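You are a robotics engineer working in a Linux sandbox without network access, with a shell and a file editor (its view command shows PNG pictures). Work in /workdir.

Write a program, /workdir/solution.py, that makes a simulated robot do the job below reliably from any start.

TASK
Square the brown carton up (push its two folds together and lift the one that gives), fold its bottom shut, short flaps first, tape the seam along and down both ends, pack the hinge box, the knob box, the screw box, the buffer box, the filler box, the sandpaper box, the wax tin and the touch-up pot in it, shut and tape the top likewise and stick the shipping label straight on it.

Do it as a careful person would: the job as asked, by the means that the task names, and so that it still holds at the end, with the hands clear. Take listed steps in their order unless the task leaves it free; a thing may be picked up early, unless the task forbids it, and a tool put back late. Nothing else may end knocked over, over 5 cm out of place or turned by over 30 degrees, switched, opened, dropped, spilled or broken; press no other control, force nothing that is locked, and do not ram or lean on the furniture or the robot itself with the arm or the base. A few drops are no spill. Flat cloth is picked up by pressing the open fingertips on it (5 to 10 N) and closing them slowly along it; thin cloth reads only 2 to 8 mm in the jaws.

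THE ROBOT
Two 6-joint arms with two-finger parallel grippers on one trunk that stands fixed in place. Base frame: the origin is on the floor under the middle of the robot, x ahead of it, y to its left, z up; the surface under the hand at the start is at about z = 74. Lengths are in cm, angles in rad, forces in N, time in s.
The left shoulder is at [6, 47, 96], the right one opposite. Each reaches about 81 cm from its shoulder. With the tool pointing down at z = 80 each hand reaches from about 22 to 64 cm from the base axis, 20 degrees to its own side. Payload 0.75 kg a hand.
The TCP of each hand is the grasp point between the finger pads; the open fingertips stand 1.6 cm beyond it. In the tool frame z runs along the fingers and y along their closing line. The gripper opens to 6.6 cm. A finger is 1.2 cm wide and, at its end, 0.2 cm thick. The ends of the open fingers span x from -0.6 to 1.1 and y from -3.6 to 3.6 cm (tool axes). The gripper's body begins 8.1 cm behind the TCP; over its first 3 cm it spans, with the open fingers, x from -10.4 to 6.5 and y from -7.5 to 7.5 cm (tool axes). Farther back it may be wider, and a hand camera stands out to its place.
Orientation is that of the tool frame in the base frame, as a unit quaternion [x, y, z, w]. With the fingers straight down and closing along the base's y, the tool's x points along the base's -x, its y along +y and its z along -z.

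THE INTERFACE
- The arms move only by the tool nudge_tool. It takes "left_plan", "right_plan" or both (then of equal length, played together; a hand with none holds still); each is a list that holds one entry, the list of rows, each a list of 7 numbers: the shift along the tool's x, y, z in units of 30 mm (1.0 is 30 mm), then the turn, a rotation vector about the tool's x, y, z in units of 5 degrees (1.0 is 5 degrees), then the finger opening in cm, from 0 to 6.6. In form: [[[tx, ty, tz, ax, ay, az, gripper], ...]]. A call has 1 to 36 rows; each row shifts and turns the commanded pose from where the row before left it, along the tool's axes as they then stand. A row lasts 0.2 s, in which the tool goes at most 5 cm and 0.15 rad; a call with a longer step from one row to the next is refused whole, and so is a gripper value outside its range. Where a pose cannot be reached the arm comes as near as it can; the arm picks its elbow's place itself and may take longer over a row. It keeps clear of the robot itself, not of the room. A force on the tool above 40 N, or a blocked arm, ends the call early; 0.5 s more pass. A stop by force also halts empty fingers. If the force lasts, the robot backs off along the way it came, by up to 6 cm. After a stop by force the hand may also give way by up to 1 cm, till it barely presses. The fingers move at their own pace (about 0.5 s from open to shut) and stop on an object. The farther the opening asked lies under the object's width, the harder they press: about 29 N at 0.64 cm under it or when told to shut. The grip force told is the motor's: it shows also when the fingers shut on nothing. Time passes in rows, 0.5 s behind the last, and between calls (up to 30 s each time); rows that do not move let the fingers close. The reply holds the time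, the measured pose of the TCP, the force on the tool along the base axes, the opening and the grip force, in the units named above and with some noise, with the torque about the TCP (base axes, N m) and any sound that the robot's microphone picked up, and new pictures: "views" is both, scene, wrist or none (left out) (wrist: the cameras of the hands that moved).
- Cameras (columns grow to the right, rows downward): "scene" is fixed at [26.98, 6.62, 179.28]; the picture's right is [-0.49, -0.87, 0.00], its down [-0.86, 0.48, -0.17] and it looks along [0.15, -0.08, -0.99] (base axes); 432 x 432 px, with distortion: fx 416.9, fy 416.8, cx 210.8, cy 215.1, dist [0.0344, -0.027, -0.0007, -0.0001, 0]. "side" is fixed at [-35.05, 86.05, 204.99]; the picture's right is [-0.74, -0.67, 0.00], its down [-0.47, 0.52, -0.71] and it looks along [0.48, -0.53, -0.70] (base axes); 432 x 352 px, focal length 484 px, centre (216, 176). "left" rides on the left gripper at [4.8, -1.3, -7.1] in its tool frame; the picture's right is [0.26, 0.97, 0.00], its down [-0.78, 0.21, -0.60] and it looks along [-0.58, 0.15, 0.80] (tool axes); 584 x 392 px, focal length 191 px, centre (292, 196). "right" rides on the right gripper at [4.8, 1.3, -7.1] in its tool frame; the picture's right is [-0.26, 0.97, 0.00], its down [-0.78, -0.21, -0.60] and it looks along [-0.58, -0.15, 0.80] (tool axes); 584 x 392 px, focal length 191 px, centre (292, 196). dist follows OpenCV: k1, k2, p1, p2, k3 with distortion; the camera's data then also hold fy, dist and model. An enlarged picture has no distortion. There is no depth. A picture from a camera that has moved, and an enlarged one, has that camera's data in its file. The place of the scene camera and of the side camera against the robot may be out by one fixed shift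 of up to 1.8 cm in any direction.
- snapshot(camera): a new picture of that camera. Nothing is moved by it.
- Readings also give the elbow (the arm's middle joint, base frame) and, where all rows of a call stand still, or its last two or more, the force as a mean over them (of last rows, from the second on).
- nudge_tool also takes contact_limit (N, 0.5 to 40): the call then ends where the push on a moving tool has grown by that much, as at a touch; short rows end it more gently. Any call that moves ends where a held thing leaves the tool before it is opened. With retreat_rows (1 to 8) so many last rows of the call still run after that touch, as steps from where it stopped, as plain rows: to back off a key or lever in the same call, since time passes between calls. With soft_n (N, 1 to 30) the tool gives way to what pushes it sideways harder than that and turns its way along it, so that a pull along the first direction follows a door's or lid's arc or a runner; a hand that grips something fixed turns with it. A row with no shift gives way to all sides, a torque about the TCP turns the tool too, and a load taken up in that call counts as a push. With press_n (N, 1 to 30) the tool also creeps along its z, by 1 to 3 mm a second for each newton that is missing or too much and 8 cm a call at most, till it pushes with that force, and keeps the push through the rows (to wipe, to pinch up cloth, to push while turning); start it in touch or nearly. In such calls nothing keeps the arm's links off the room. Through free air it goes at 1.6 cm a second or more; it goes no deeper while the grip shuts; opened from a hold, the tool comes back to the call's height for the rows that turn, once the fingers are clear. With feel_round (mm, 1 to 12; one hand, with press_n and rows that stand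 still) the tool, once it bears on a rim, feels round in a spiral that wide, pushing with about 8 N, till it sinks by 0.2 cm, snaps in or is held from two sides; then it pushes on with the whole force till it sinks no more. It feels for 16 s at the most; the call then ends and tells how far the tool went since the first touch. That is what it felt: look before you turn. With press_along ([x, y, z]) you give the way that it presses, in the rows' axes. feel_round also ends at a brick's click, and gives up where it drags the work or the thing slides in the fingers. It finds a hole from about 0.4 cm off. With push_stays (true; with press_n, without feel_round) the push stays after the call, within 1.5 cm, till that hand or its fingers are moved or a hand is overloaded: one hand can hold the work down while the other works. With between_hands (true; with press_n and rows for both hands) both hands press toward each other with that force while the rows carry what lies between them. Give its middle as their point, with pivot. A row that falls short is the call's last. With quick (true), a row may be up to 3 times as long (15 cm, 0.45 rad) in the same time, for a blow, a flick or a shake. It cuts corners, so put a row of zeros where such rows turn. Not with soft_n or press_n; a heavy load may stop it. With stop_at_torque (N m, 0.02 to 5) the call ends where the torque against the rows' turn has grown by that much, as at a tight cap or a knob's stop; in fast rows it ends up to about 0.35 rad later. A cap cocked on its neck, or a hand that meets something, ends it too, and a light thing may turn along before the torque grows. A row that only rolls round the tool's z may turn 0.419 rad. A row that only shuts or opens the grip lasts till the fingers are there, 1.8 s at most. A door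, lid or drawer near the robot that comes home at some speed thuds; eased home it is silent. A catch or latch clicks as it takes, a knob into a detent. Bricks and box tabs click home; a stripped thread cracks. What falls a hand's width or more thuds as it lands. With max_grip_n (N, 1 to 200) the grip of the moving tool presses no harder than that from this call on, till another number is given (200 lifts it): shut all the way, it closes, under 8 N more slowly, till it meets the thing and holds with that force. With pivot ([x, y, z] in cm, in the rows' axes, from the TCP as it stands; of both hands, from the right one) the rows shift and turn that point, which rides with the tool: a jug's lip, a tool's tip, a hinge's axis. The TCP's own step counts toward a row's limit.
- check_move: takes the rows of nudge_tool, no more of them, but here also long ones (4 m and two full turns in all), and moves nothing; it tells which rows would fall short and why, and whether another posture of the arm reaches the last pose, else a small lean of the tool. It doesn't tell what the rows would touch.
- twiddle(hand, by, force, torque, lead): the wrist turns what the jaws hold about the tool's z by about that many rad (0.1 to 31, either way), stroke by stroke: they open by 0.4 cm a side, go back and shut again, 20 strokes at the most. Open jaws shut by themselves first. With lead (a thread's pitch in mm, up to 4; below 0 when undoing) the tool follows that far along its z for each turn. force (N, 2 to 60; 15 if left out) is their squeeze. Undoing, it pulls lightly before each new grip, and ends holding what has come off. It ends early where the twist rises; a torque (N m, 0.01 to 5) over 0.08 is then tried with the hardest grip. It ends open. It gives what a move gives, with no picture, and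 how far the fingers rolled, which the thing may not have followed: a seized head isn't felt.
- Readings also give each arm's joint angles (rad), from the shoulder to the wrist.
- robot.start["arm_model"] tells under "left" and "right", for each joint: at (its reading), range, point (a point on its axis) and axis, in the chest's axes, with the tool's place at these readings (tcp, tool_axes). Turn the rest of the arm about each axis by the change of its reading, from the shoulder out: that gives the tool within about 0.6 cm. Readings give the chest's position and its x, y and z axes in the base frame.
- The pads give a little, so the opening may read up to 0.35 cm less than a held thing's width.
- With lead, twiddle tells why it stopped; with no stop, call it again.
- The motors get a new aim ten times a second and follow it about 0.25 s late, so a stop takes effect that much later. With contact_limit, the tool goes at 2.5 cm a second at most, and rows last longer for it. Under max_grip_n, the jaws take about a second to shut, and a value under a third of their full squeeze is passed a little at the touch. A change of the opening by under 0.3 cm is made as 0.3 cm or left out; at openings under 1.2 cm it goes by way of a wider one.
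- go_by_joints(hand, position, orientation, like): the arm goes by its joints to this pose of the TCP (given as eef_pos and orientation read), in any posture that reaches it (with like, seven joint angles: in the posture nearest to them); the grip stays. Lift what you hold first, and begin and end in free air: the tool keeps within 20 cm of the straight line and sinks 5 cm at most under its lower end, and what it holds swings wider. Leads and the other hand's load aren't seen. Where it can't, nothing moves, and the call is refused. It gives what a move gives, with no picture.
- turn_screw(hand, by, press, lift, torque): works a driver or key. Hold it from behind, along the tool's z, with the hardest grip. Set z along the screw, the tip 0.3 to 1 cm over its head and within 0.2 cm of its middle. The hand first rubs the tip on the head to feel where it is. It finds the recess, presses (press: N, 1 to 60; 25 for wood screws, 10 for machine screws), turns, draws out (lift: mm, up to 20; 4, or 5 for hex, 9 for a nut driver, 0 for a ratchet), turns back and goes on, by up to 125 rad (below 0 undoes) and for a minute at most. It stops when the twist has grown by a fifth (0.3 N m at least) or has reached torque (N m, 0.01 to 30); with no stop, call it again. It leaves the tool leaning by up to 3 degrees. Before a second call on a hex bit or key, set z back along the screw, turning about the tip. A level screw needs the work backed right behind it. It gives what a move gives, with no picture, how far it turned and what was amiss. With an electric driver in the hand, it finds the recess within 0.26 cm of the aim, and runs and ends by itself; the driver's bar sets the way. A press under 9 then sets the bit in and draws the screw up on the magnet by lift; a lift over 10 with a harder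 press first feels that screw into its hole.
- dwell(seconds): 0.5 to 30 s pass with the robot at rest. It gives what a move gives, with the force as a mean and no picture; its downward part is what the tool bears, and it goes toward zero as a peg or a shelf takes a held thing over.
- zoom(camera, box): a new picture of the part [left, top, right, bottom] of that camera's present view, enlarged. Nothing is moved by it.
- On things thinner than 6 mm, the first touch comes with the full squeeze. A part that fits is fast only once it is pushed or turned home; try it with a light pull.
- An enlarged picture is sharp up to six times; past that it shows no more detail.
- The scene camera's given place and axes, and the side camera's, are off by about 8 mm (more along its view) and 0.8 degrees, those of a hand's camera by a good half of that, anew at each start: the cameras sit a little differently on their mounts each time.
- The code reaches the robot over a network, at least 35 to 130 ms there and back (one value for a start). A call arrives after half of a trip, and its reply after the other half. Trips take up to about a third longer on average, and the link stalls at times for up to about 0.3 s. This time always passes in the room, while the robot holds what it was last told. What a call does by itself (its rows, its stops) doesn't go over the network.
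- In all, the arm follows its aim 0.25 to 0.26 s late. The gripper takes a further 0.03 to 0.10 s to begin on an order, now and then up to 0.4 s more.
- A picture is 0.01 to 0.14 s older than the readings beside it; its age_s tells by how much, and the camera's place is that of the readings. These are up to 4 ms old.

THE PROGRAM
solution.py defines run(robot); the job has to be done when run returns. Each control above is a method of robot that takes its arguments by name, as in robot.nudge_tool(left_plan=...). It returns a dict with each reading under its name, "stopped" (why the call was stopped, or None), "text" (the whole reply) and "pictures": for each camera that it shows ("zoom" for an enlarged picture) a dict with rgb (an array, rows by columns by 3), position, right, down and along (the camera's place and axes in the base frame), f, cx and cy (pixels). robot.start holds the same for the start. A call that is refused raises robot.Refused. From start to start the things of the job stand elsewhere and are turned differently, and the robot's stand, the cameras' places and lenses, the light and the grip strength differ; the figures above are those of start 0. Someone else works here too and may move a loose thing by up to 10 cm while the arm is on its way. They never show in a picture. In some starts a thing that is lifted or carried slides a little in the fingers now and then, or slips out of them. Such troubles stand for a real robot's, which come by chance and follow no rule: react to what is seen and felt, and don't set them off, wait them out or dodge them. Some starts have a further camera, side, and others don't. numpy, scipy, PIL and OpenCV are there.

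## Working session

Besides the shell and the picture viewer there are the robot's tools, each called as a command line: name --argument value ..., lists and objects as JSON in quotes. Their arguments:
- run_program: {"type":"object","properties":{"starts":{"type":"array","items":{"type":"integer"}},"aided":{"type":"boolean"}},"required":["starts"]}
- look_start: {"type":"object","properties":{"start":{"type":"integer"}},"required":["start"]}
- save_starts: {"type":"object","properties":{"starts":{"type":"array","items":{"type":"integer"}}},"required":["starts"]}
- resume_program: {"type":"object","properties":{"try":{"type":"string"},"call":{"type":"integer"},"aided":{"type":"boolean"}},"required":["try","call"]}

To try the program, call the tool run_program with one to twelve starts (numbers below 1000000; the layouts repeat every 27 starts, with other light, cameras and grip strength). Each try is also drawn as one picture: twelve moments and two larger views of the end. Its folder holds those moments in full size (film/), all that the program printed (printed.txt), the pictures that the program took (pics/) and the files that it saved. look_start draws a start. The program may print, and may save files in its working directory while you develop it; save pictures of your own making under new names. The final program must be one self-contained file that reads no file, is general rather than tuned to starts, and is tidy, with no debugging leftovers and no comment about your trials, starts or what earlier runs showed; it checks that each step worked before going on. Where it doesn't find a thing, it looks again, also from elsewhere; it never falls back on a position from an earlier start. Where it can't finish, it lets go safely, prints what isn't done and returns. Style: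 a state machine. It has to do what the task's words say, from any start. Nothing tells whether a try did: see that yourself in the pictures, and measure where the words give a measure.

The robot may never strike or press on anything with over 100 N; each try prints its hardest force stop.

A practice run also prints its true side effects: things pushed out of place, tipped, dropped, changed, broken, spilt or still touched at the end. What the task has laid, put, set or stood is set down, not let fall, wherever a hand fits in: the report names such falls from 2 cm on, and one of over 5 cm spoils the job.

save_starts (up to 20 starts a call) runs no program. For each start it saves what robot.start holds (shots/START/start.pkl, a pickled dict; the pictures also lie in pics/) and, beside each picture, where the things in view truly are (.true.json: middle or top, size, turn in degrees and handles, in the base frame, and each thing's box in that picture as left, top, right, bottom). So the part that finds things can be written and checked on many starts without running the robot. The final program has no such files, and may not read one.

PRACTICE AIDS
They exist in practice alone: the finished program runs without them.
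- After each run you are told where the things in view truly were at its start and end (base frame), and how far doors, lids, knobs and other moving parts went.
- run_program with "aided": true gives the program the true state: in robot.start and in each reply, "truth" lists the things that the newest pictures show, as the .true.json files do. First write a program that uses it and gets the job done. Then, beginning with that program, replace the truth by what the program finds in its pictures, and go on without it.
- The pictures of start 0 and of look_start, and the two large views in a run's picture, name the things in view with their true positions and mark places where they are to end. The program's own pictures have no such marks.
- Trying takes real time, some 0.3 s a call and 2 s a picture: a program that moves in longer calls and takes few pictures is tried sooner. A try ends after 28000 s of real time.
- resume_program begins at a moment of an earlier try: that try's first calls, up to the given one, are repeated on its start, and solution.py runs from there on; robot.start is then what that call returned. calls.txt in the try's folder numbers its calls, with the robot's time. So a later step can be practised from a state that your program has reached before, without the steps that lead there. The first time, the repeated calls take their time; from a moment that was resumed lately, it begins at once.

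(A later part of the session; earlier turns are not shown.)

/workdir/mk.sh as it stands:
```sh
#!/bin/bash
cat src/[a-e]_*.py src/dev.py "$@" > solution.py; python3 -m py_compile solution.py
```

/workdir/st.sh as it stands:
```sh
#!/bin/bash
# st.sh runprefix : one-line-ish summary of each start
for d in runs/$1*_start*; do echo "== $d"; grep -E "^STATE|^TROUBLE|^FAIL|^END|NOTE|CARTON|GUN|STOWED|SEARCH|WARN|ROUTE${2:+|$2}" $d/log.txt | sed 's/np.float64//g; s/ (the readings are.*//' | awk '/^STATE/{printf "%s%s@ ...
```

```bash
cd /workdir && sed -n 300,455p src/e_job.py
```

```text
        plan.heights = {hand: height - TABLE for hand, height in heights.items()}
        for out in (1.3, 0.9, 0.6, 0.3, 0):
            self.push(left=plan.stop(0, out), right=plan.lead(0, out))
            for hand, arm in self.arms.items():
                plan.heights[hand] += 0.7 * (heights[hand] - arm.tip[2]) * (out < 1)
        self.push(left=plan.stop(0), right=plan.lead(0), speed=0.5)
        flat, angles = np.linalg.norm(left.tip - right.tip), np.r_[1:9, 9:31:3]
        if flat > FOLD_A - FOLD_C - 1.2 and self.squeeze() > 8:
            self.push(left=list(map(plan.stop, angles)), right=list(map(plan.lead, angles)), speed=1.5)
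            if np.linalg.norm(left.tip - right.tip) < flat - 0.8:
                return True
            self.push(left=list(map(plan.stop, angles[::-2])), right=list(map(plan.lead, angles[::-2])), speed=2)
        self.push(left=plan.stop(0, 1.6), right=plan.lead(0, 1.6))
        return False

    def square(self):
        """Takes the raised fold of the gaping carton in the open right fingers."""
        angle = 90 - self.carton.shear
        plan = plan_squaring(self.carton.foot @ Pose((0, 2 * WIDE * cosd(angle), 0)), angle, self.obstacles(self.carton))[1]
        self.meet_folds(plan)
        self.push(left=plan.stop_way()[1], right=plan.lead_way()[1], speed=1.5)
        return self.bend(plan, angle)

    def bend(self, plan, angle):
        """Leads the fold so far past square that the carton stays square."""
        angles = np.linspace(angle, plan.STOPPED, 18)
        self.carton = plan.carton(85, plan.LAST)
        self.push(left=list(map(plan.stop, angles)), right=list(map(plan.lead, angles)), speed=1.5)
        self.push(left=[self.arms[LEFT].goal + plan.blank.R @ way for way in (vec(0, 1, 2), vec(0, 4, 9))], speed=2)
        self.park(LEFT)
        self.push(right=list(map(plan.lead, np.linspace(plan.STOPPED, plan.LAST, 14))), speed=1.5)
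        self.robot.dwell(seconds=6)
        self.push(right=[*map(plan.lead, np.linspace(plan.LAST, 86, 12)), plan.lead(86).ahead(-7)], speed=1.5)
        return "assess"

    def likely_cartons(self):
        """How the carton may lie or stand, given what is done."""
        last = self.carton
        if "taping the bottom" in self.undone and last.stance == LYING:
            return [last.sheared(shear) for shear in (last.shear, 10, 45, 80)]
        if "turning the carton over" in self.undone and "taping the bottom" not in self.undone:
            return [last, Carton(BOTTOM_UP, *last.values[:3], 0, 90, 90, 90, 90), Carton(UPRIGHT, *last.values[:3])]
        standing = [last, *(last.folded(short, short, long, long) for short, long in ((0, 0), (88, 0), (88, 50), (88, 88)))]
        if "shutting the bottom" in self.undone:
            return standing + [Carton(LYING, *last.values[:2], yaw) for yaw in (0, 45)]
        return standing

    def assess(self):
        """Looks how the carton lies or stands and picks the step that comes next."""
        self.measure_carton(*self.likely_cartons())
        carton, angle = self.carton, 90 - self.carton.shear
        if carton.stance == LYING:
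            if angle > 68:
                self.tick("squaring the carton")
                return "stand"
            if angle > 22:
                return "square"
            self.blank.pose, self.carton = carton.foot @ Pose((0, 2 * WIDE * cosd(angle), 0)), None
            self.on_bench.append(self.blank)
            return "clear"
        if carton.stance == BOTTOM_UP and "taping the bottom" not in self.undone:
            return "turn_over"
        if carton.stance == UPRIGHT:
            self.tick("turning the carton over")
            if "packing" in self.undone:
                return "pack"
            if "taping the top" not in self.undone:
                return "take_label" if self.label_swing is None else "press_label"
        return self.next_fold()

    def next_fold(self):
        flaps, (cm, degrees) = self.carton.flaps, self.carton.foot.gap(self.work)
        if max(flaps[2:]) < 25 and (min(flaps[:2]) < 45 or cm > 3 or degrees > 8):
            return "fold_short"
        if min(flaps[2:]) < 33:
            return "fold_long"
        self.tick("shutting the {}")
        return "fetch_gun"

    def stand(self):
        """Stands the carton bottom up; the left hand keeps hold of its flap."""
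        self.make_room()
        self.park(RIGHT)
        plan = plan_standing(self.carton, self.work, self.obstacles(self.carton))[1]
        near, grasp = plan.approach()
        self.travel(LEFT, near, 4)
        self.motion.settle(LEFT)
        self.go(left=grasp, speed=1.5)
        self.jaws(left=0)
        self.carton = plan.goal
        carry = plan.carry()
        self.push(left=carry[0], speed=1.5)
        self.push(left=carry[1:], speed=2, spin=5)
        self.push(left=[plan.goal.top @ plan.held, plan.goal.top @ plan.pinch + -0.2 * EZ])
        self.pinching = True
        self.measure_carton(Carton(BOTTOM_UP, *plan.goal.values[:3], plan.carton.shear), hands=[RIGHT])
        return "fold_short"

    def clamp_short_flaps(self, *hands):
        """Folds these hands' short flaps in and shuts the fingers over flap and wall."""
        carton = self.carton
        for hand in hands:
            self.travel(hand, short_pusher(carton, hand, -3, 15), 6.4)
        self.go(**{hand: short_pusher(carton, hand, -2.5, 6) for hand in hands})
        self.push(**{hand: [short_pusher(carton, hand, *step, squared=ramp(k, 0, 6) * (hand == RIGHT))
                            for k, step in enumerate(SHORT_ARC)] for hand in hands})
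        for hand in hands:
            self.arms[hand].grip = 4.5
        self.push(**{hand: short_pusher(carton, hand, 2.6, -4.3, 4.5, hand == RIGHT) for hand in hands})
        self.jaws(**dict.fromkeys(hands, 0))

    def fold_short(self):
        """Folds both short flaps far in and, holding by them, moves the carton to where it is taped."""
        if self.pinching:
            self.clamp_short_flaps(RIGHT)
            self.jaws(left=3)
            self.pinching = False
            self.push(left=self.arms[LEFT].goal.ahead(-6), speed=2)
            self.measure_carton(Carton(BOTTOM_UP, *self.carton.values[:3], 2, 170, 0, 0, 0), hands=[LEFT], loose=(0, 12, 12, 12))
            self.clamp_short_flaps(LEFT)
        else:
            self.clamp_short_flaps(LEFT, RIGHT)
        stance, first = self.carton.stance, self.carton.top
        self.carton = goal = Carton(stance, *self.work.p[:2], heading(self.work.R[:, 0]), 0, 85, 85, 0, 0)
        lift = 0.8 * EZ * (stance == BOTTOM_UP)
        tops = [first.toward(goal.top, part) + lift * (part < 1) for part in np.linspace(0.1, 1, 10)]
        self.push(**{hand: [top @ first.inv() @ arm.goal for top in tops] for hand, arm in self.arms.items()}, spin=3)
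        self.robot.dwell(seconds=15 if stance == UPRIGHT else 4)
        self.jaws(left=5, right=5)
        self.push(**{hand: [arm.goal + 4 * EZ, arm.goal + goal.top.R @ vec(0, -3 * SIDE[hand], 15)]
                     for hand, arm in self.arms.items()}, speed=2)
        self.measure_carton(goal, goal.folded(20, 85, 0, 0), goal.folded(85, 20, 0, 0))
        return self.next_fold()

    def fold_long(self):
        """Creases both long flaps over the short ones."""
        top = self.carton.top
        first = dict(zip((RIGHT, LEFT), np.clip(self.carton.flaps[2:], -15, 40)))
        for hand in SIDE:
            self.travel(hand, long_pusher(top, hand, first[hand], 3, shift=(0, -9 * SIDE[hand], 5)), 6.4)
        self.go(**{hand: long_pusher(top, hand, first[hand], 1.5) for hand in SIDE})
        self.push(**{hand: [long_pusher(top, hand, angle) for angle in np.linspace(first[hand], 95, 8)] for hand in SIDE}, speed=1.2)
        self.robot.dwell(seconds=10)
        self.push(**{hand: [*(long_pusher(top, hand, angle) for angle in (75, 60, 45)),
                            long_pusher(top, hand, 40, 1, shift=(0, -7 * SIDE[hand], 5))] for hand in SIDE}, speed=2)
        self.measure_carton(self.carton.folded(88, 88, 50, 50), loose=(0, 0, 12, 12))
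        return self.next_fold()

    def fetch_gun(self):
        """Takes the tape gun by its handle; it swings in the fingers till it hangs against them."""
        arm, planned = self.arms[RIGHT], self.gun.pose
        grip = plan_gun_grip(planned, self.gun_home, self.obstacles(self.gun))
        self.travel(RIGHT, planned @ grip + 13 * EZ, 5)
        self.locate(self.gun, self.see(RIGHT))
        if max(self.gun.pose.gap(planned)[0] - 2, self.gun.pose.gap(planned)[1] - 8) > 0:
            return "fetch_gun"
```

```bash
cd /workdir && ./mk.sh
```

```text
(no output)
```

run_program --starts '[29,47,44,31]' --aided true

```text
start 29: the program ran to its end; ended at 1148 s after 539 calls; force stops 2, the hardest at 45 N; side effects: none; picture: runs/078_start29/film.png
truly, at the start (base frame, cm): brown carton middle [41.0, -3.5, 74.2], turned -90.0 degrees; hinge box middle [37.1, 13.9, 75.8], turned -92.0 degrees; brown carton inside top [36.5, -3.5, 82.8], turned -90.0 degrees; knob box middle [27.5, 25.7, 76.0], turned 158.0 degrees; screw box middle [65.2, 21.4, 75.4], turned -83.0 degrees; buffer box middle [35.7, 29.5, 75.1], turned -169.0 degrees; filler box middle [52.3, 16.1, 75.1], turned -78.0 degrees; sandpaper box middle [47.8, 30.5, 75.2], turned -45.0 degrees; wax tin middle [61.5, -5.5, 75.3], turned -15.0 degrees; touch-up pot middle [36.5, 22.1, 76.0], turned -11.0 degrees; shipping label middle [65.5, -28.0, 81.5], turned -90.0 degrees; end rail middle [39.0, 42.5, 84.3], turned -90.0 degrees; middle rail middle [45.5, 42.5, 84.3], turned -90.0 degrees; end rail middle [52.0, 42.5, 84.3], turned -90.0 degrees; pin hinge middle [30.5, 39.7, 76.0], turned -90.0 degrees; rail rack middle [45.5, 42.5, 75.4], turned -90.0 degrees
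truly, at the end (base frame, cm): brown carton middle [42.4, -3.3, 79.2], turned -84.0 degrees; hinge box middle [37.3, -4.4, 76.4], turned 98.0 degrees; brown carton inside top [33.8, -4.2, 74.8], turned -84.0 degrees; knob box middle [29.8, -2.5, 76.6], turned -85.0 degrees; screw box middle [65.2, 21.4, 75.4], turned -83.0 degrees; buffer box middle [31.3, -13.8, 75.8], turned 95.0 degrees; filler box middle [36.9, 3.1, 75.8], turned 95.0 degrees; sandpaper box middle [38.5, -12.2, 76.0], turned 97.0 degrees; wax tin middle [28.9, 4.1, 76.0], turned 34.0 degrees; touch-up pot middle [30.2, -7.5, 76.6], turned -18.0 degrees; shipping label middle [65.5, -28.0, 81.5], turned -90.0 degrees; brown carton right top flap middle [35.1, -16.6, 88.2], turned to 0.2 degrees (shut 90.0, open 0.0); end rail middle [39.0, 42.5, 84.3], turned -90.0 degrees; middle rail middle [45.5, 42.5, 84.3], turned -90.0 degrees; brown carton left top flap middle [32.5, 7.6, 88.2], turned to -0.2 degrees (shut 90.0, open 0.0); brown carton back top flap middle [25.2, -5.8, 88.6], turned to -0.2 degrees (shut 90.0, open 0.0)
truly, parts that move: brown carton back bottom flap turns from 90 (shut) to 0 (open) degrees: 0 at the start, -4.7 to 90.7 on the way, 90.2 at the end; brown carton back wall turns from 90 (shut) to 0 (open) degrees: 178 at the start, 45 to 178 on the way, 92.3 at the end; brown carton front bottom flap turns from 90 (shut) to 0 (open) degrees: 0 at the start, -16.1 to 90.6 on the way, 90.3 at the end; brown carton left bottom flap turns from 90 (shut) to 0 (open) degrees: 0 at the start, 0 to 172 on the way, 90 at the end; brown carton left wall turns from 90 (shut) to 0 (open) degrees: 2 at the start, 2 to 92.1 on the way, 87.7 at the end; brown carton right top flap turns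 from 90 (shut) to 0 (open) degrees: -0 at the start, -0 to 0.2 on the way, 0.2 at the end; brown carton back top flap turns from 90 (shut) to 0 (open) degrees: 0 at the start, -0.2 to 0 on the way, -0.2 at the end; brown carton left top flap turns from 90 (shut) to 0 (open) degrees: 0 at the start, -0.2 to 1.3 on the way, -0.2 at the end

start 47: the program ran to its end; ended at 340 s after 177 calls; force stops 1, the hardest at 45 N; side effects: none; picture: runs/078_start47/film.png
truly, at the start (base frame, cm): brown carton middle [50.9, -4.2, 74.2], turned -92.0 degrees; hinge box middle [36.2, 17.1, 75.8], turned -97.0 degrees; brown carton inside top [46.4, -4.0, 82.8], turned -92.0 degrees; knob box middle [29.5, 28.4, 76.0], turned 119.0 degrees; screw box middle [45.9, 24.8, 75.4], turned -104.0 degrees; buffer box middle [29.4, 2.6, 75.1], turned -45.0 degrees; filler box middle [45.3, 12.4, 75.1], turned 8.0 degrees; sandpaper box middle [53.2, 28.4, 75.2], turned -94.0 degrees; wax tin middle [63.0, 23.6, 75.3], turned -58.0 degrees; touch-up pot middle [55.3, 17.7, 76.0], turned 18.0 degrees; shipping label middle [72.2, -26.4, 81.5], turned -120.0 degrees; brown carton front bottom flap middle [41.5, -3.9, 74.2], turned to 0.0 degrees (shut 90.0, open 0.0); brown carton left bottom flap middle [42.0, -0.4, 74.9], turned to 0.0 degrees (shut 90.0, open 0.0); end rail middle [39.0, 42.5, 84.3], turned -90.0 degrees; middle rail middle [45.5, 42.5, 84.3], turned -90.0 degrees; brown carton back bottom flap middle [40.9, -20.8, 75.2], turned to 0.0 degrees (shut 90.0, open 0.0)
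truly, at the end (base frame, cm): brown carton middle [21.9, -41.3, 87.1], turned -65.0 degrees; hinge box middle [36.3, 17.2, 75.8], turned -97.0 degrees; brown carton inside top [28.3, -38.2, 93.8], turned -65.0 degrees; knob box middle [29.5, 28.4, 76.0], turned 119.0 degrees; screw box middle [45.9, 24.8, 75.4], turned -104.0 degrees; buffer box middle [38.9, 29.9, 75.1], turned -29.0 degrees; filler box middle [61.7, 35.7, 75.1], turned 168.0 degrees; sandpaper box middle [53.2, 28.4, 75.2], turned -94.0 degrees; wax tin middle [63.0, 23.6, 75.3], turned -58.0 degrees; touch-up pot middle [55.3, 17.7, 76.0], turned 18.0 degrees; shipping label middle [72.2, -26.4, 81.5], turned -120.0 degrees; brown carton back bottom flap middle [35.8, -38.2, 100.8], turned to -1.2 degrees (shut 90.0, open 0.0); brown carton left bottom flap middle [22.6, -29.2, 98.1], turned to 0.0 degrees (shut 90.0, open 0.0); brown carton front bottom flap middle [19.5, -42.4, 96.1], turned to -1.2 degrees (shut 90.0, open 0.0); brown carton right bottom flap middle [32.8, -50.6, 98.1], turned to 9.6 degrees (shut 90.0, open 0.0); brown carton left wall middle [24.8, -28.2, 89.5], turned to 79.1 degrees (shut 90.0, open 0.0)
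truly, parts that move: brown carton front bottom flap turns from 90 (shut) to 0 (open) degrees: 0 at the start, -2.8 to 0.4 on the way, -1.2 at the end; brown carton left bottom flap turns from 90 (shut) to 0 (open) degrees: 0 at the start, 0 to 0 on the way, 0 at the end; brown carton back bottom flap turns from 90 (shut) to 0 (open) degrees: 0 at the start, -6.3 to 1.5 on the way, -1.2 at the end; brown carton right bottom flap turns from 90 (shut) to 0 (open) degrees: -0 at the start, -0 to 30.6 on the way, 9.6 at the end; brown carton right wall turns from 90 (shut) to 0 (open) degrees: 2 at the start, 2 to 135 on the way, 122.3 at the end; brown carton back top flap turns from 90 (shut) to 0 (open) degrees: 0 at the start, 0 to 0 on the way, 0 at the end; brown carton back wall turns from 90 (shut) to 0 (open) degrees: 178 at the start, 45 to 178 on the way, 100.9 at the end; brown carton left wall turns from 90 (shut) to 0 (open) degrees: 2 at the start, 2 to 91.1 on the way, 79.1 at the end

start 44: the program ran to its end; ended at 286 s after 165 calls; force stops 0; side effects: none; picture: runs/078_start44/film.png
truly, at the start (base frame, cm): brown carton middle [38.6, -13.6, 74.2], turned -91.0 degrees; hinge box middle [41.4, 4.9, 75.8], turned 141.0 degrees; brown carton inside top [34.2, -13.5, 82.8], turned -91.0 degrees; knob box middle [34.0, 20.0, 76.0], turned 112.0 degrees; screw box middle [59.9, 10.5, 75.4], turned 141.0 degrees; buffer box middle [63.6, -7.7, 75.1], turned -90.0 degrees; filler box middle [58.9, -24.7, 75.1], turned -16.0 degrees; sandpaper box middle [42.6, 22.3, 75.2], turned 98.0 degrees; wax tin middle [51.0, 4.1, 75.3], turned -122.0 degrees; touch-up pot middle [32.3, 5.7, 76.0], turned -158.0 degrees; shipping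 label middle [75.3, -38.0, 81.5], turned -70.0 degrees; end rail middle [39.0, 32.5, 84.3], turned -90.0 degrees; middle rail middle [45.5, 32.5, 84.3], turned -90.0 degrees; pin hinge middle [30.5, 29.7, 76.0], turned -90.0 degrees; brown carton left bottom flap middle [29.7, -9.9, 74.9], turned to 0.0 degrees (shut 90.0, open 0.0); brown carton front bottom flap middle [29.3, -13.4, 74.2], turned to 0.0 degrees (shut 90.0, open 0.0)
truly, at the end (base frame, cm): brown carton middle [32.3, -14.0, 74.2], turned -93.0 degrees; hinge box middle [60.5, 42.0, 75.8], turned 175.0 degrees; brown carton inside top [27.9, -13.8, 82.8], turned -93.0 degrees; knob box middle [56.2, 22.6, 76.0], turned 65.0 degrees; screw box middle [59.9, 10.5, 75.4], turned 141.0 degrees; buffer box middle [63.6, -7.7, 75.1], turned -90.0 degrees; filler box middle [58.9, -24.7, 75.1], turned -16.0 degrees; sandpaper box middle [42.6, 22.3, 75.2], turned 98.0 degrees; wax tin middle [51.0, 4.1, 75.3], turned -122.0 degrees; touch-up pot middle [50.1, 16.6, 76.0], turned 168.0 degrees; shipping label middle [75.3, -38.0, 81.5], turned -70.0 degrees; brown carton back wall middle [32.3, -14.4, 91.5], turned to 91.3 degrees (shut 90.0, open 0.0); brown carton back bottom flap middle [22.9, -13.9, 91.5], turned to 0.3 degrees (shut 90.0, open 0.0); end rail middle [39.0, 32.5, 84.3], turned -90.0 degrees; brown carton right wall middle [31.7, -26.4, 82.9], turned to 88.7 degrees (shut 90.0, open 0.0); brown carton right bottom flap middle [22.7, -25.9, 82.8], turned to -0.1 degrees (shut 90.0, open 0.0)
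truly, parts that move: brown carton left bottom flap turns from 90 (shut) to 0 (open) degrees: 0 at the start, 0 to 0 on the way, -0 at the end; brown carton front bottom flap turns from 90 (shut) to 0 (open) degrees: 0 at the start, 0 to 0.1 on the way, 0.1 at the end; brown carton left wall turns from 90 (shut) to 0 (open) degrees: 2 at the start, 2 to 94.7 on the way, 88.7 at the end; brown carton right wall turns from 90 (shut) to 0 (open) degrees: 2 at the start, 2 to 135 on the way, 88.7 at the end; brown carton back wall turns from 90 (shut) to 0 (open) degrees: 178 at the start, 45 to 178 on the way, 91.3 at the end; brown carton back top flap turns from 90 (shut) to 0 (open) degrees: 0 at the start, 0 to 0 on the way, 0 at the end; brown carton right top flap turns from 90 (shut) to 0 (open) degrees: -0 at the start, -0 to -0 on the way, -0 at the end; brown carton left top flap turns from 90 (shut) to 0 (open) degrees: 0 at the start, 0 to 0 on the way, 0 at the end

start 31: the program ran to its end; ended at 558 s after 288 calls; force stops 1, the hardest at 40 N; side effects: kit gun is still touched; picture: runs/078_start31/film.png
truly, at the start (base frame, cm): brown carton middle [35.8, -15.6, 74.2], turned -90.0 degrees; hinge box middle [34.7, 16.6, 75.8], turned 121.0 degrees; brown carton inside top [31.3, -15.6, 82.8], turned -90.0 degrees; knob box middle [33.5, 3.8, 76.0], turned -55.0 degrees; screw box middle [57.4, -5.9, 75.4], turned -35.0 degrees; buffer box middle [39.5, 24.7, 75.1], turned -2.0 degrees; filler box middle [57.6, -20.7, 75.1], turned 94.0 degrees; sandpaper box middle [48.0, 22.0, 75.2], turned 88.0 degrees; wax tin middle [46.1, 8.0, 75.3], turned -178.0 degrees; touch-up pot middle [54.6, 13.8, 76.0], turned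 -63.0 degrees; shipping label middle [70.9, -40.3, 81.5], turned -99.0 degrees; brown carton left wall middle [35.8, -12.1, 74.9], turned to 2.0 degrees (shut 90.0, open 0.0); brown carton back wall middle [35.8, -32.6, 75.2], turned to 178.0 degrees (shut 90.0, open 0.0); brown carton front top flap middle [45.2, -15.6, 74.2], turned to 0.0 degrees (shut 90.0, open 0.0); brown carton left top flap middle [44.8, -12.1, 74.9], turned to 0.0 degrees (shut 90.0, open 0.0); brown carton front bottom flap middle [26.4, -15.6, 74.2], turned to 0.0 degrees (shut 90.0, open 0.0)
truly, at the end (base frame, cm): brown carton middle [31.5, -15.4, 87.6], turned -35.0 degrees; hinge box middle [60.3, 43.1, 75.8], turned 176.0 degrees; brown carton inside top [36.5, -8.3, 92.1], turned -35.0 degrees; knob box middle [56.9, 22.1, 76.0], turned 64.0 degrees; screw box middle [57.4, -5.9, 75.4], turned -35.0 degrees; buffer box middle [39.5, 24.7, 75.1], turned -2.0 degrees; filler box middle [57.6, -20.7, 75.1], turned 94.0 degrees; sandpaper box middle [48.0, 22.0, 75.2], turned 88.0 degrees; wax tin middle [46.1, 8.0, 75.3], turned -178.0 degrees; touch-up pot middle [54.6, 13.8, 76.0], turned -63.0 degrees; shipping label middle [70.9, -40.3, 81.5], turned -99.0 degrees; red tape gun middle [10.5, -1.4, 116.5], turned -43.0 degrees; end rail middle [39.0, 32.5, 84.3], turned -90.0 degrees; middle rail middle [45.5, 32.5, 84.3], turned -90.0 degrees; pin hinge middle [30.5, 29.7, 76.0], turned -90.0 degrees; pin hinge middle [30.5, 37.3, 76.0], turned -90.0 degrees
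truly, parts that move: brown carton left wall turns from 90 (shut) to 0 (open) degrees: 2 at the start, 2 to 92.7 on the way, 87.7 at the end; brown carton back wall turns from 90 (shut) to 0 (open) degrees: 178 at the start, 45 to 178 on the way, 92.3 at the end; brown carton front top flap turns from 90 (shut) to 0 (open) degrees: 0 at the start, 0 to 0 on the way, 0 at the end; brown carton left top flap turns from 90 (shut) to 0 (open) degrees: 0 at the start, 0 to 1.4 on the way, 1 at the end; brown carton front bottom flap turns from 90 (shut) to 0 (open) degrees: 0 at the start, -1.3 to 90.6 on the way, 90.6 at the end; brown carton left bottom flap turns from 90 (shut) to 0 (open) degrees: 0 at the start, 0 to 172 on the way, 104.6 at the end; brown carton right wall turns from 90 (shut) to 0 (open) degrees: 2 at the start, 2 to 135 on the way, 87.7 at the end; brown carton back top flap turns from 90 (shut) to 0 (open) degrees: 0 at the start, 0 to 0 on the way, 0 at the end
```

```bash
cd /workdir && ./st.sh 078 "" 200
```

```text
== runs/078_start29
survey@0 clear@8
  SEARCH touch-up pot True [36.62 21.88] -> [43.25 21.56] [0.2 -0.2] 0
clear@42 open_up@58
  NOTE 75 bend:1809 stopped in row 15 (left hand): the force on the tool passed its limit at 40 N
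TROUBLE open_up 75 stopped in row 15 (left hand): the force on the tool passed its limit at 40 N
recover@76 assess@81
  CARTON assess lying 4 m0.87 [37.9 -19.9 -3.7] err [0.1 -0.6 -0.2] yaw -1 tilt 0 wall [23.9]/26 flaps [0.0, 0.0, 0.2, 0.0] / [0. 0. 0. 0.] 0.2s
square@89 assess@100
  CARTON assess lying 4 m0.88 [37.3 -26.9 -4. ] err [0.1 -0.5 -0.2] yaw -0 tilt 0 wall [17.5]/20 flaps [0.0, 0.0, 0.2, 0.0] / [0. 0. 0. 0.] 0.3s
clear@108 clear@113 open_up@113 assess@133
  CARTON assess lying 4 m0.72 [39.1 -8.9 -4.3] err [0.2 -0.5 -0.2] yaw -1 tilt 0 wall [88.1]/89 flaps [0.0, 0.0, None, 0.0] / [0. 0. 0. 0.] 0.2s
stand@141
  ROUTE left room 0.6 at 9/10 robot's stand 0.0s
  CARTON stand bottom up 2 m0.81 [34.8 -8.1 44.2] err [0.2 -0.6 -0.4] yaw -1 tilt 90 wall [85.3]/87 flaps [0.0, 0.0, 0.2, -0.6] / [-4. 0. 2. -1.] 0.1s
fold_short@155
  CARTON fold_short bottom up 2 m0.48 [34.8 -8.1 45. ] err [-0.7 -0.7 -0.4] yaw 0 tilt 90 wall [78.3]/79 flaps [24.2, 0.0, 0.2, -3.0] / [170. 4. 3. -8.] 0.1s
  CARTON fold_short bottom up 4 m0.55 [35. -7.9 45.2] err [-0.6 -0.4 -0.4] yaw 1 tilt 90 wall [78.5]/79 flaps [24.2, 0.0, None, -2.9] / [170. 6. 1. -5.] 1.0s
  NOTE 176 fold_short:1908 stopped in row 10 (left hand): the force on the tool passed its limit at 45 N
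TROUBLE fold_short 176 stopped in row 10 (left hand): the force on the tool passed its limit at 45 N
recover@177 assess@182
  CARTON assess bottom up 4 m0.90 [37.4 -28.1 37.8] err [-0.1 -0.5 -0. ] yaw -1 tilt 90 wall [80.2]/85 flaps [11.3, 34.1, -3.9, -1.3] / [18. 108. -2. -2.] 1.0s
fold_short@190
  ROUTE left room -0.4 at 16/19 other arm 1.0s
  WARN clamp_short_flaps:1884 left slack -17 at 18/19 q=[69. 51. 11. 16. 114. -72.]
  ROUTE right room -0.2 at 0/28 other arm 0.1s
  WARN clamp_short_flaps:1885 left slack -17 at 0/4 q=[69. 53. 11. 16. 112. -72.]
  WARN clamp_short_flaps:1886 left slack -17 at 0/32 q=[68. 58. 11. 15. 107. -74.]
  WARN clamp_short_flaps:1890 left slack -17 at 0/10 q=[67. 68. 11. 15. 98. -77.]
  WARN fold_short:1908 left slack -1 at 0/30 q=[68. 60. 27. 15. 90. -79.]
  CARTON fold_short bottom up 4 m0.77 [33.3 -5.8 66.6] err [0.3 -0.1 -0. ] yaw -1 tilt 90 wall [85.3]/88 flaps [23.0, 34.2, -3.9, -1.4] / [23. 36. -6. 1.] 0.3s
fold_short@208
  WARN clamp_short_flaps:1884 right slack -17 at 20/21 q=[36. 47. 11. 7. 108. -25.]
  CARTON fold_short bottom up 4 m0.76 [35.3 -9. 53.1] err [0.1 -0.5 -0. ] yaw -1 tilt 90 wall [87.6]/88 flaps [112.4, 112.1, -4.0, -1.4] / [108. 34. -3. -4.] 0.4s
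fold_short@226
  CARTON fold_short bottom up 4 m0.82 [35.3 -8.2 52. ] err [0.2 -0.6 -0. ] yaw 0 tilt 90 wall [87.5]/90 flaps [113.3, 113.1, -3.9, -1.3] / [108. 110. -4. -4.] 0.4s
fold_long@244
  WARN fold_long:1923 left slack -4 at 9/16 q=[44. 56. 24. 45. 93. -88.]
  WARN fold_long:1925 left slack -5 at 2/9 q=[45. 58. 23. 45. 94. -85.]
  CARTON fold_long bottom up 4 m0.77 [35.3 -7.6 51.6] err [0.3 -0.4 -0. ] yaw 1 tilt 90 wall [88.2]/89 flaps [105.4, 105.4, 53.4, 47.8] / [88. 88. 54. 50.] 0.1s
fetch_gun@258
  GUN m0.78 2 [-0.2 0. 0.15] 42.5 roller err [-0.16 -0.27 0.12] nominal err [12.26 1.64 -4.76]
TROUBLE fetch_gun 274 the tape gun does not hang right [1951, 1960]
recover@275 assess@285
  CARTON assess bottom up 4 m0.82 [35.3 -7.9 50.1] err [0.1 -0.5 -0. ] yaw -1 tilt 90 wall [88.2]/89 flaps [105.4, 105.4, 53.4, 47.8] / [84. 86. 57. 48.] 0.4s
fetch_gun@293
  GUN m0.76 2 [-0.4 0. -0.25] 26.3 roller err [-0.62 -0.66 0.43] nominal err [8. 0.32 -1.26]
TROUBLE fetch_gun 309 the tape gun does not hang right [1951, 1960]
recover@310 assess@320
  CARTON assess bottom up 4 m0.87 [35.3 -7.9 50.5] err [0.1 -0.5 -0. ] yaw -0 tilt 90 wall [88.2]/89 flaps [105.4, 105.4, 53.4, 47.8] / [86. 89. 56. 48.] 0.4s
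fetch_gun@328
  GUN m0.76 2 [-0.4 0. -0.22] 16.6 roller err [-0.96 -0.92 0.31] nominal err [4.69 -0.33 -0.05]
tape@344 return_gun@374 check_seam@381
  CARTON check_seam bottom up 4 m0.86 [35.3 -7.8 50.1] err [-0. -0.4 -0. ] yaw -1 tilt 90 wall [87.7]/89 flaps [105.4, 105.4, 90.6, 90.6] / [90. 90. 88. 86.] 0.1s
turn_over@389
  CARTON turn_over upright 4 m0.79 [33.4 -5. 6.1] err [-0.3 -0.9 -0. ] yaw 0 tilt 90 wall [87.7]/90 flaps [0.2, -0.2, -0.2, 0.7] / [4. -2. 1. -2.] 0.1s
pack@416
  STOWED filler box [3.5 7.6 0.6] true (array([3.6, 7.5, 2.2]), (-1.0), 4)
pack@430
  STOWED sandpaper box [3.59 -7.61 0.6 ] true (array([3.7, -7.3, 2.4]), (1.0), 5)
pack@442
  STOWED buffer box [-3.3 -8.99 0.6 ] true (array([-3. , -8.5, 2. ]), (-0.0), 3)
pack@459
  STOWED wax tin [-3.59 9.84 0.6 ] true (array([-3.5, 9.5, 2. ]), (-62.0), 0)
pack@478
  STOWED hinge box [3.86 -0.11 0.6 ] true (array([3.8, 0.3, 2.5]), (1.0), 5)
pack@495
  STOWED knob box [-3.07 2.73 0.6 ] true (array([-3.3, 2.9, 2.6]), (-1.0), 6)
pack@508
  STOWED touch-up pot [-3.56 -2.16 0.6 ] true (array([-3.4, -2.1, 2.6]), (66.0), 7)
pack@523
TROUBLE pack 523 there is no way to set the screw box aside [2099, 1709]
recover@524 assess@526
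  CARTON assess upright 4 m0.63 [33.4 -4.5 6.5] err [-0.4 -0.2 -0. ] yaw 0 tilt 90 wall [87.7]/90 flaps [0.2, -0.2, -0.2, 0.7] / [-4. 4. 1. -4.] 0.4s
pack@534
TROUBLE pack 534 there is no way to set the screw box aside [2099, 1709]
give_up@535
END done 539 t 1147 ['packing', 'shutting the top', 'taping the top', 'labelling']
== runs/078_start31
survey@0 clear@8 clear@36 open_up@36 assess@57
  CARTON assess lying 4 m0.56 [37.3 -14.9 0.4] err [0.1 -0. -0.2] yaw 0 tilt 0 wall [87.7]/86 flaps [0.0, -0.0, None, 0.0] / [0. 0. 0. 0.] 0.2s
  CARTON assess lying 8 m0.58 [37.4 -14.2 -0.9] err [0.2 -0.2 -0.2] yaw -1 tilt 0 wall [87.7]/89 flaps [0.0, -0.0, None, 0.0] / [0. 0. 0. 0.] 3.8s
stand@73
  ROUTE left room 0.6 at 6/7 robot's stand 0.0s
  CARTON stand bottom up 2 m0.78 [35.2 -8. 46.1] err [0.2 0. -0.2] yaw 1 tilt 90 wall [85.4]/86 flaps [0.0, -0.0, 0.2, -0.4] / [-2. -2. 0. -1.] 0.1s
fold_short@87
  NOTE 90 clamp_short_flaps:1886 stopped in row 19 (right hand): the force on the tool passed its limit at 40 N
TROUBLE fold_short 90 stopped in row 19 (right hand): the force on the tool passed its limit at 40 N
recover@91 assess@96
  CARTON assess bottom up 4 m0.89 [37.4 -30.8 41.6] err [-0.1 0.1 -0. ] yaw -0 tilt 90 wall [82.2]/83 flaps [14.1, 0.1, 0.2, -1.3] / [11. 0. -4. -4.] 1.1s
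fold_short@104
  WARN clamp_short_flaps:1884 left slack -17 at 17/18 q=[70. 52. 11. 16. 112. -69.]
  NOTE 105 clamp_short_flaps:1884 left hand out of reach, approached as far as the arm can: row 17 (row 17: the arm is stretched; short by 0.6 cm and 0.087 rad)
TROUBLE fold_short 105 left hand out of reach, approached as far as the arm can: row 17 (row 17: the arm is stretched; short by 0.6 cm and 0.087 rad) [1903, 1884]
recover@106
  WARN draw_back:1547 left slack -17 at 0/5 q=[73. 49. 11. 8. 113. -61.]
  WARN draw_back:1547 left slack -17 at 0/5 q=[73. 45. 11. 9. 118. -60.]
  WARN draw_back:1547 left slack -17 at 0/5 q=[73. 40. 11. 9. 122. -59.]
  WARN park:1533 left slack -12 at 0/18 q=[71. 33. 16. 9. 124. -56.]
assess@112
  CARTON assess bottom up 3 m0.79 [37.4 -30.6 42.4] err [0.3 -0.3 -0. ] yaw 0 tilt 90 wall [84.2]/85 flaps [14.1, 0.1, 0.2, -1.3] / [14. -3. 2. -4.] 0.5s
fold_short@118
  WARN clamp_short_flaps:1884 left slack -17 at 8/9 q=[71. 52. 11. 15. 111. -66.]
  WARN clamp_short_flaps:1885 left slack -17 at 0/4 q=[71. 54. 11. 15. 109. -67.]
  WARN clamp_short_flaps:1886 left slack -17 at 0/34 q=[70. 59. 11. 15. 105. -68.]
  WARN clamp_short_flaps:1890 left slack -17 at 0/12 q=[69. 68. 11. 14. 96. -72.]
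  WARN fold_short:1908 left slack 0 at 0/30 q=[69. 59. 28. 14. 88. -73.]
  CARTON fold_short bottom up 4 m0.65 [34.6 -6. 59.9] err [0.3 -0.4 -0. ] yaw -0 tilt 90 wall [81.3]/83 flaps [21.9, 1.3, -0.5, -1.4] / [150. -3. 1. -6.] 0.4s
fold_short@136
  WARN clamp_short_flaps:1884 right slack -2 at 17/18 q=[35. 39. 26. 5. 101. -16.]
  CARTON fold_short bottom up 4 m0.78 [35.3 -7.5 49.4] err [0.1 -0. -0. ] yaw 0 tilt 90 wall [87.6]/87 flaps [112.5, 112.3, -1.3, -1.3] / [109. 111. -2. -4.] 0.4s
fold_long@154
  WARN fold_long:1923 left slack -12 at 9/16 q=[44. 61. 16. 46. 99. -88.]
  WARN fold_long:1925 left slack -17 at 2/9 q=[44. 64. 11. 46. 100. -84.]
  CARTON fold_long bottom up 4 m0.78 [35. -7.1 50.5] err [-0.1 0.2 -0. ] yaw 0 tilt 90 wall [88.1]/87 flaps [104.7, 104.7, 53.3, 51.5] / [88. 88. 53. 52.] 0.1s
fetch_gun@168
  GUN m0.73 2 [0.1 0. -0.35] 10.2 roller err [-1.45 0.17 1.23] nominal err [2.1 -0.17 0.29]
tape@184
TROUBLE tape 194 the tape does not stick [1982, 1976]
recover@195 assess@208
  CARTON assess bottom up 4 m0.77 [34.2 -6.4 52. ] err [0. 0.1 -0. ] yaw 0 tilt 90 wall [87.7]/87 flaps [104.6, 104.6, 53.3, 53.5] / [98. 80. 53. 53.] 0.5s
fetch_gun@216
  GUN m0.67 2 [-0.1 0. -0.03] 6.6 roller err [-0.63 0.22 1.08] nominal err [1.42 -0.27 0.61]
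tape@232
  NOTE 256 stick:1973 heard: rip, rip
TROUBLE tape 266 the tape does not stick [1995, 1976]
recover@267
  NOTE 272 draw_back:1547 right hand out of reach, approached as far as the arm can: row 3 (row 3: the arm would meet the robot's body; short by 0.8 cm and 0.0 rad)
  NOTE 274 return_gun:2012 right hand out of reach, approached as far as the arm can: row 1 (row 1: the arm would meet the robot's body; short by 4.4 cm and 0.035 rad)
TROUBLE recover 274 right hand out of reach, approached as far as the arm can: row 1 (row 1: the arm would meet the robot's body; short by 4.4 cm and 0.035 rad) [2217, 2208]
recover@275
  NOTE 277 return_gun:2012 right hand out of reach, approached as far as the arm can: row 1 (row 1: the arm would meet the robot's body; short by 2.6 cm and 0.017 rad)
TROUBLE recover 277 right hand out of reach, approached as far as the arm can: row 1 (row 1: the arm would meet the robot's body; short by 2.6 cm and 0.017 rad) [2217, 2208]
give_up@278
  NOTE 280 return_gun:2012 right hand out of reach, approached as far as the arm can: row 2 (row 2: the arm would meet the robot's body; short by 1.9 cm and 0.017 rad)
TROUBLE give_up 280 right hand out of reach, approached as far as the arm can: row 2 (row 2: the arm would meet the robot's body; short by 1.9 cm and 0.017 rad) [2229, 2208]
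give_up@281
  NOTE 283 return_gun:2012 right hand out of reach, approached as far as the arm can: row 2 (row 2: the arm would meet the robot's body; short by 1.8 cm and 0.017 rad)
TROUBLE give_up 283 right hand out of reach, approached as far as the arm can: row 2 (row 2: the arm would meet the robot's body; short by 1.8 cm and 0.017 rad) [2229, 2208]
give_up@284
  NOTE 286 return_gun:2012 right hand out of reach, approached as far as the arm can: row 1 (row 1: the arm would meet the robot's body; short by 1.0 cm and 0.017 rad)
TROUBLE give_up 286 right hand out of reach, approached as far as the arm can: row 1 (row 1: the arm would meet the robot's body; short by 1.0 cm and 0.017 rad) [2229, 2208]
END done 288 t 558 ['taping the bottom', 'turning the carton over', 'packing', 'shutting the top', 'taping the top', 'labelling']
== runs/078_start44
survey@0 clear@8 clear@53 open_up@53 assess@74
  CARTON assess lying 4 m0.49 [32.8 -14.3 -4.3] err [0.6 -0.1 -0.2] yaw -1 tilt 0 wall [88.7]/90 flaps [-0.1, -0.0, None, 0.3] / [0. 0. 0. 0.] 0.2s
  NOTE 85 measure_carton:1616 left hand out of reach, approached as far as the arm can: row 9 (row 9: the arm would meet the robot's body; short by 1.0 cm and 0.07 rad)
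TROUBLE assess 85 left hand out of reach, approached as far as the arm can: row 9 (row 9: the arm would meet the robot's body; short by 1.0 cm and 0.07 rad) [1831, 1616]
recover@86 assess@89
  CARTON assess lying 4 m0.48 [32.8 -14.5 -3.2] err [0.5 -0.2 -0.2] yaw -0 tilt 0 wall [88.7]/89 flaps [-0.1, -0.0, None, 0.3] / [0. 0. 0. 0.] 0.3s
  NOTE 100 measure_carton:1616 left hand out of reach, approached as far as the arm can: row 8 (row 8: the arm would meet the robot's body; short by 0.4 cm and 0.017 rad)
TROUBLE assess 100 left hand out of reach, approached as far as the arm can: row 8 (row 8: the arm would meet the robot's body; short by 0.4 cm and 0.017 rad) [1831, 1616]
recover@101 assess@104
  CARTON assess lying 4 m0.46 [32.8 -14.5 -3.2] err [0.5 -0.2 -0.2] yaw -0 tilt 0 wall [88.7]/89 flaps [-0.1, -0.0, None, 0.3] / [0. 0. 0. 0.] 0.2s
  NOTE 115 measure_carton:1616 left hand out of reach, approached as far as the arm can: row 8 (row 8: the arm would meet the robot's body; short by 0.4 cm and 0.017 rad)
TROUBLE assess 115 left hand out of reach, approached as far as the arm can: row 8 (row 8: the arm would meet the robot's body; short by 0.4 cm and 0.017 rad) [1831, 1616]
recover@116 assess@119
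  CARTON assess lying 4 m0.47 [32.8 -14.2 -3.6] err [0.5 -0.2 -0.2] yaw -1 tilt 0 wall [88.7]/90 flaps [-0.1, -0.0, None, 0.3] / [0. 0. 0. 0.] 0.2s
  NOTE 130 measure_carton:1616 left hand out of reach, approached as far as the arm can: row 8 (row 8: the arm would meet the robot's body; short by 0.4 cm and 0.017 rad)
TROUBLE assess 130 left hand out of reach, approached as far as the arm can: row 8 (row 8: the arm would meet the robot's body; short by 0.4 cm and 0.017 rad) [1831, 1616]
recover@131 assess@134
  CARTON assess lying 4 m0.48 [32.8 -14.5 -3.2] err [0.5 -0.2 -0.2] yaw -0 tilt 0 wall [88.7]/89 flaps [-0.1, -0.0, None, 0.3] / [0. 0. 0. 0.] 0.2s
  NOTE 145 measure_carton:1616 left hand out of reach, approached as far as the arm can: row 8 (row 8: the arm would meet the robot's body; short by 0.4 cm and 0.017 rad)
TROUBLE assess 145 left hand out of reach, approached as far as the arm can: row 8 (row 8: the arm would meet the robot's body; short by 0.4 cm and 0.017 rad) [1831, 1616]
recover@146 assess@149
  CARTON assess lying 4 m0.48 [32.8 -14.2 -3.6] err [0.5 -0.2 -0.2] yaw -1 tilt 0 wall [88.7]/90 flaps [-0.1, -0.0, None, 0.3] / [0. 0. 0. 0.] 0.3s
  NOTE 160 measure_carton:1616 left hand out of reach, approached as far as the arm can: row 8 (row 8: the arm would meet the robot's body; short by 0.4 cm and 0.017 rad)
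TROUBLE assess 160 left hand out of reach, approached as far as the arm can: row 8 (row 8: the arm would meet the robot's body; short by 0.4 cm and 0.017 rad) [1831, 1616]
give_up@161
END done 165 t 286 ['squaring the carton', 'shutting the bottom', 'taping the bottom', 'turning the carton over', 'packing', 'shutting the top', 'taping the top', 'labelling']
== runs/078_start47
survey@0
  SEARCH wax tin True [63.25 23.81] -> [63.25 23.81] [0.2 0.2] 0
clear@8
  SEARCH flat carton True [41.96 -1.45] -> [44.72 -1.97] [0.6 -0.2] 0
clear@43 open_up@43 assess@73
  CARTON assess lying 4 m0.80 [42.3 -11.2 -13.6] err [0.4 -0.3 -0.2] yaw -1 tilt 0 wall [88.3]/90 flaps [-0.0, 0.0, None, 0.0] / [0. 0. 0. 0.] 0.3s
stand@81
  CARTON stand bottom up 2 m0.73 [34.3 -6.2 44.6] err [0.2 -0.2 -0.2] yaw -0 tilt 90 wall [88.3]/92 flaps [-0.0, 0.0, 0.4, 0.5] / [-6. 3. 3. 0.] 0.1s
fold_short@93
  NOTE 96 clamp_short_flaps:1886 stopped in row 19 (right hand): the force on the tool passed its limit at 45 N
TROUBLE fold_short 96 stopped in row 19 (right hand): the force on the tool passed its limit at 45 N
recover@97 assess@101
  CARTON assess lying 4 m-0.54 [51.4 -74.2 54. ] err [29.4 -32.9 -13.1] yaw 29 tilt 74 wall [122.3]/90 flaps [8.3, 0.0, -1.2, -1.2] / [0. 0. 0. 0.] 1.5s
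  NOTE 112 measure_carton:1616 left hand out of reach, approached as far as the arm can: row 9 (row 9: the arm would meet the robot's body; short by 0.4 cm and 0.017 rad)
TROUBLE assess 112 left hand out of reach, approached as far as the arm can: row 9 (row 9: the arm would meet the robot's body; short by 0.4 cm and 0.017 rad) [1831, 1616]
recover@113 assess@116
  CARTON assess lying 4 m0.49 [28.3 -43.2 4.5] ? 1.2s
  NOTE 127 measure_carton:1616 left hand out of reach, approached as far as the arm can: row 9 (row 9: the arm would meet the robot's body; short by 0.9 cm and 0.035 rad)
TROUBLE assess 127 left hand out of reach, approached as far as the arm can: row 9 (row 9: the arm would meet the robot's body; short by 0.9 cm and 0.035 rad) [1831, 1616]
recover@128 assess@131
  CARTON assess lying 4 m0.47 [28.3 -43.4 6.4] ? 1.2s
  NOTE 142 measure_carton:1616 left hand out of reach, approached as far as the arm can: row 9 (row 9: the arm would meet the robot's body; short by 0.7 cm and 0.035 rad)
TROUBLE assess 142 left hand out of reach, approached as far as the arm can: row 9 (row 9: the arm would meet the robot's body; short by 0.7 cm and 0.035 rad) [1831, 1616]
recover@143 assess@146
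  CARTON assess lying 4 m0.28 [28.9 -42.8 28.5] ? 1.2s
  NOTE 157 measure_carton:1616 left hand out of reach, approached as far as the arm can: row 9 (row 9: the arm would meet the robot's body; short by 0.9 cm and 0.035 rad)
TROUBLE assess 157 left hand out of reach, approached as far as the arm can: row 9 (row 9: the arm would meet the robot's body; short by 0.9 cm and 0.035 rad) [1831, 1616]
recover@158 assess@161
  CARTON assess bottom up 4 m0.40 [22.8 -32.8 95.6] ? 1.3s
  NOTE 172 measure_carton:1616 left hand out of reach, approached as far as the arm can: row 8 (row 8: the arm would meet the robot's body; short by 0.8 cm and 0.035 rad)
TROUBLE assess 172 left hand out of reach, approached as far as the arm can: row 8 (row 8: the arm would meet the robot's body; short by 0.8 cm and 0.035 rad) [1831, 1616]
give_up@173
END done 177 t 340 ['shutting the bottom', 'taping the bottom', 'turning the carton over', 'packing', 'shutting the top', 'taping the top', 'labelling']
```

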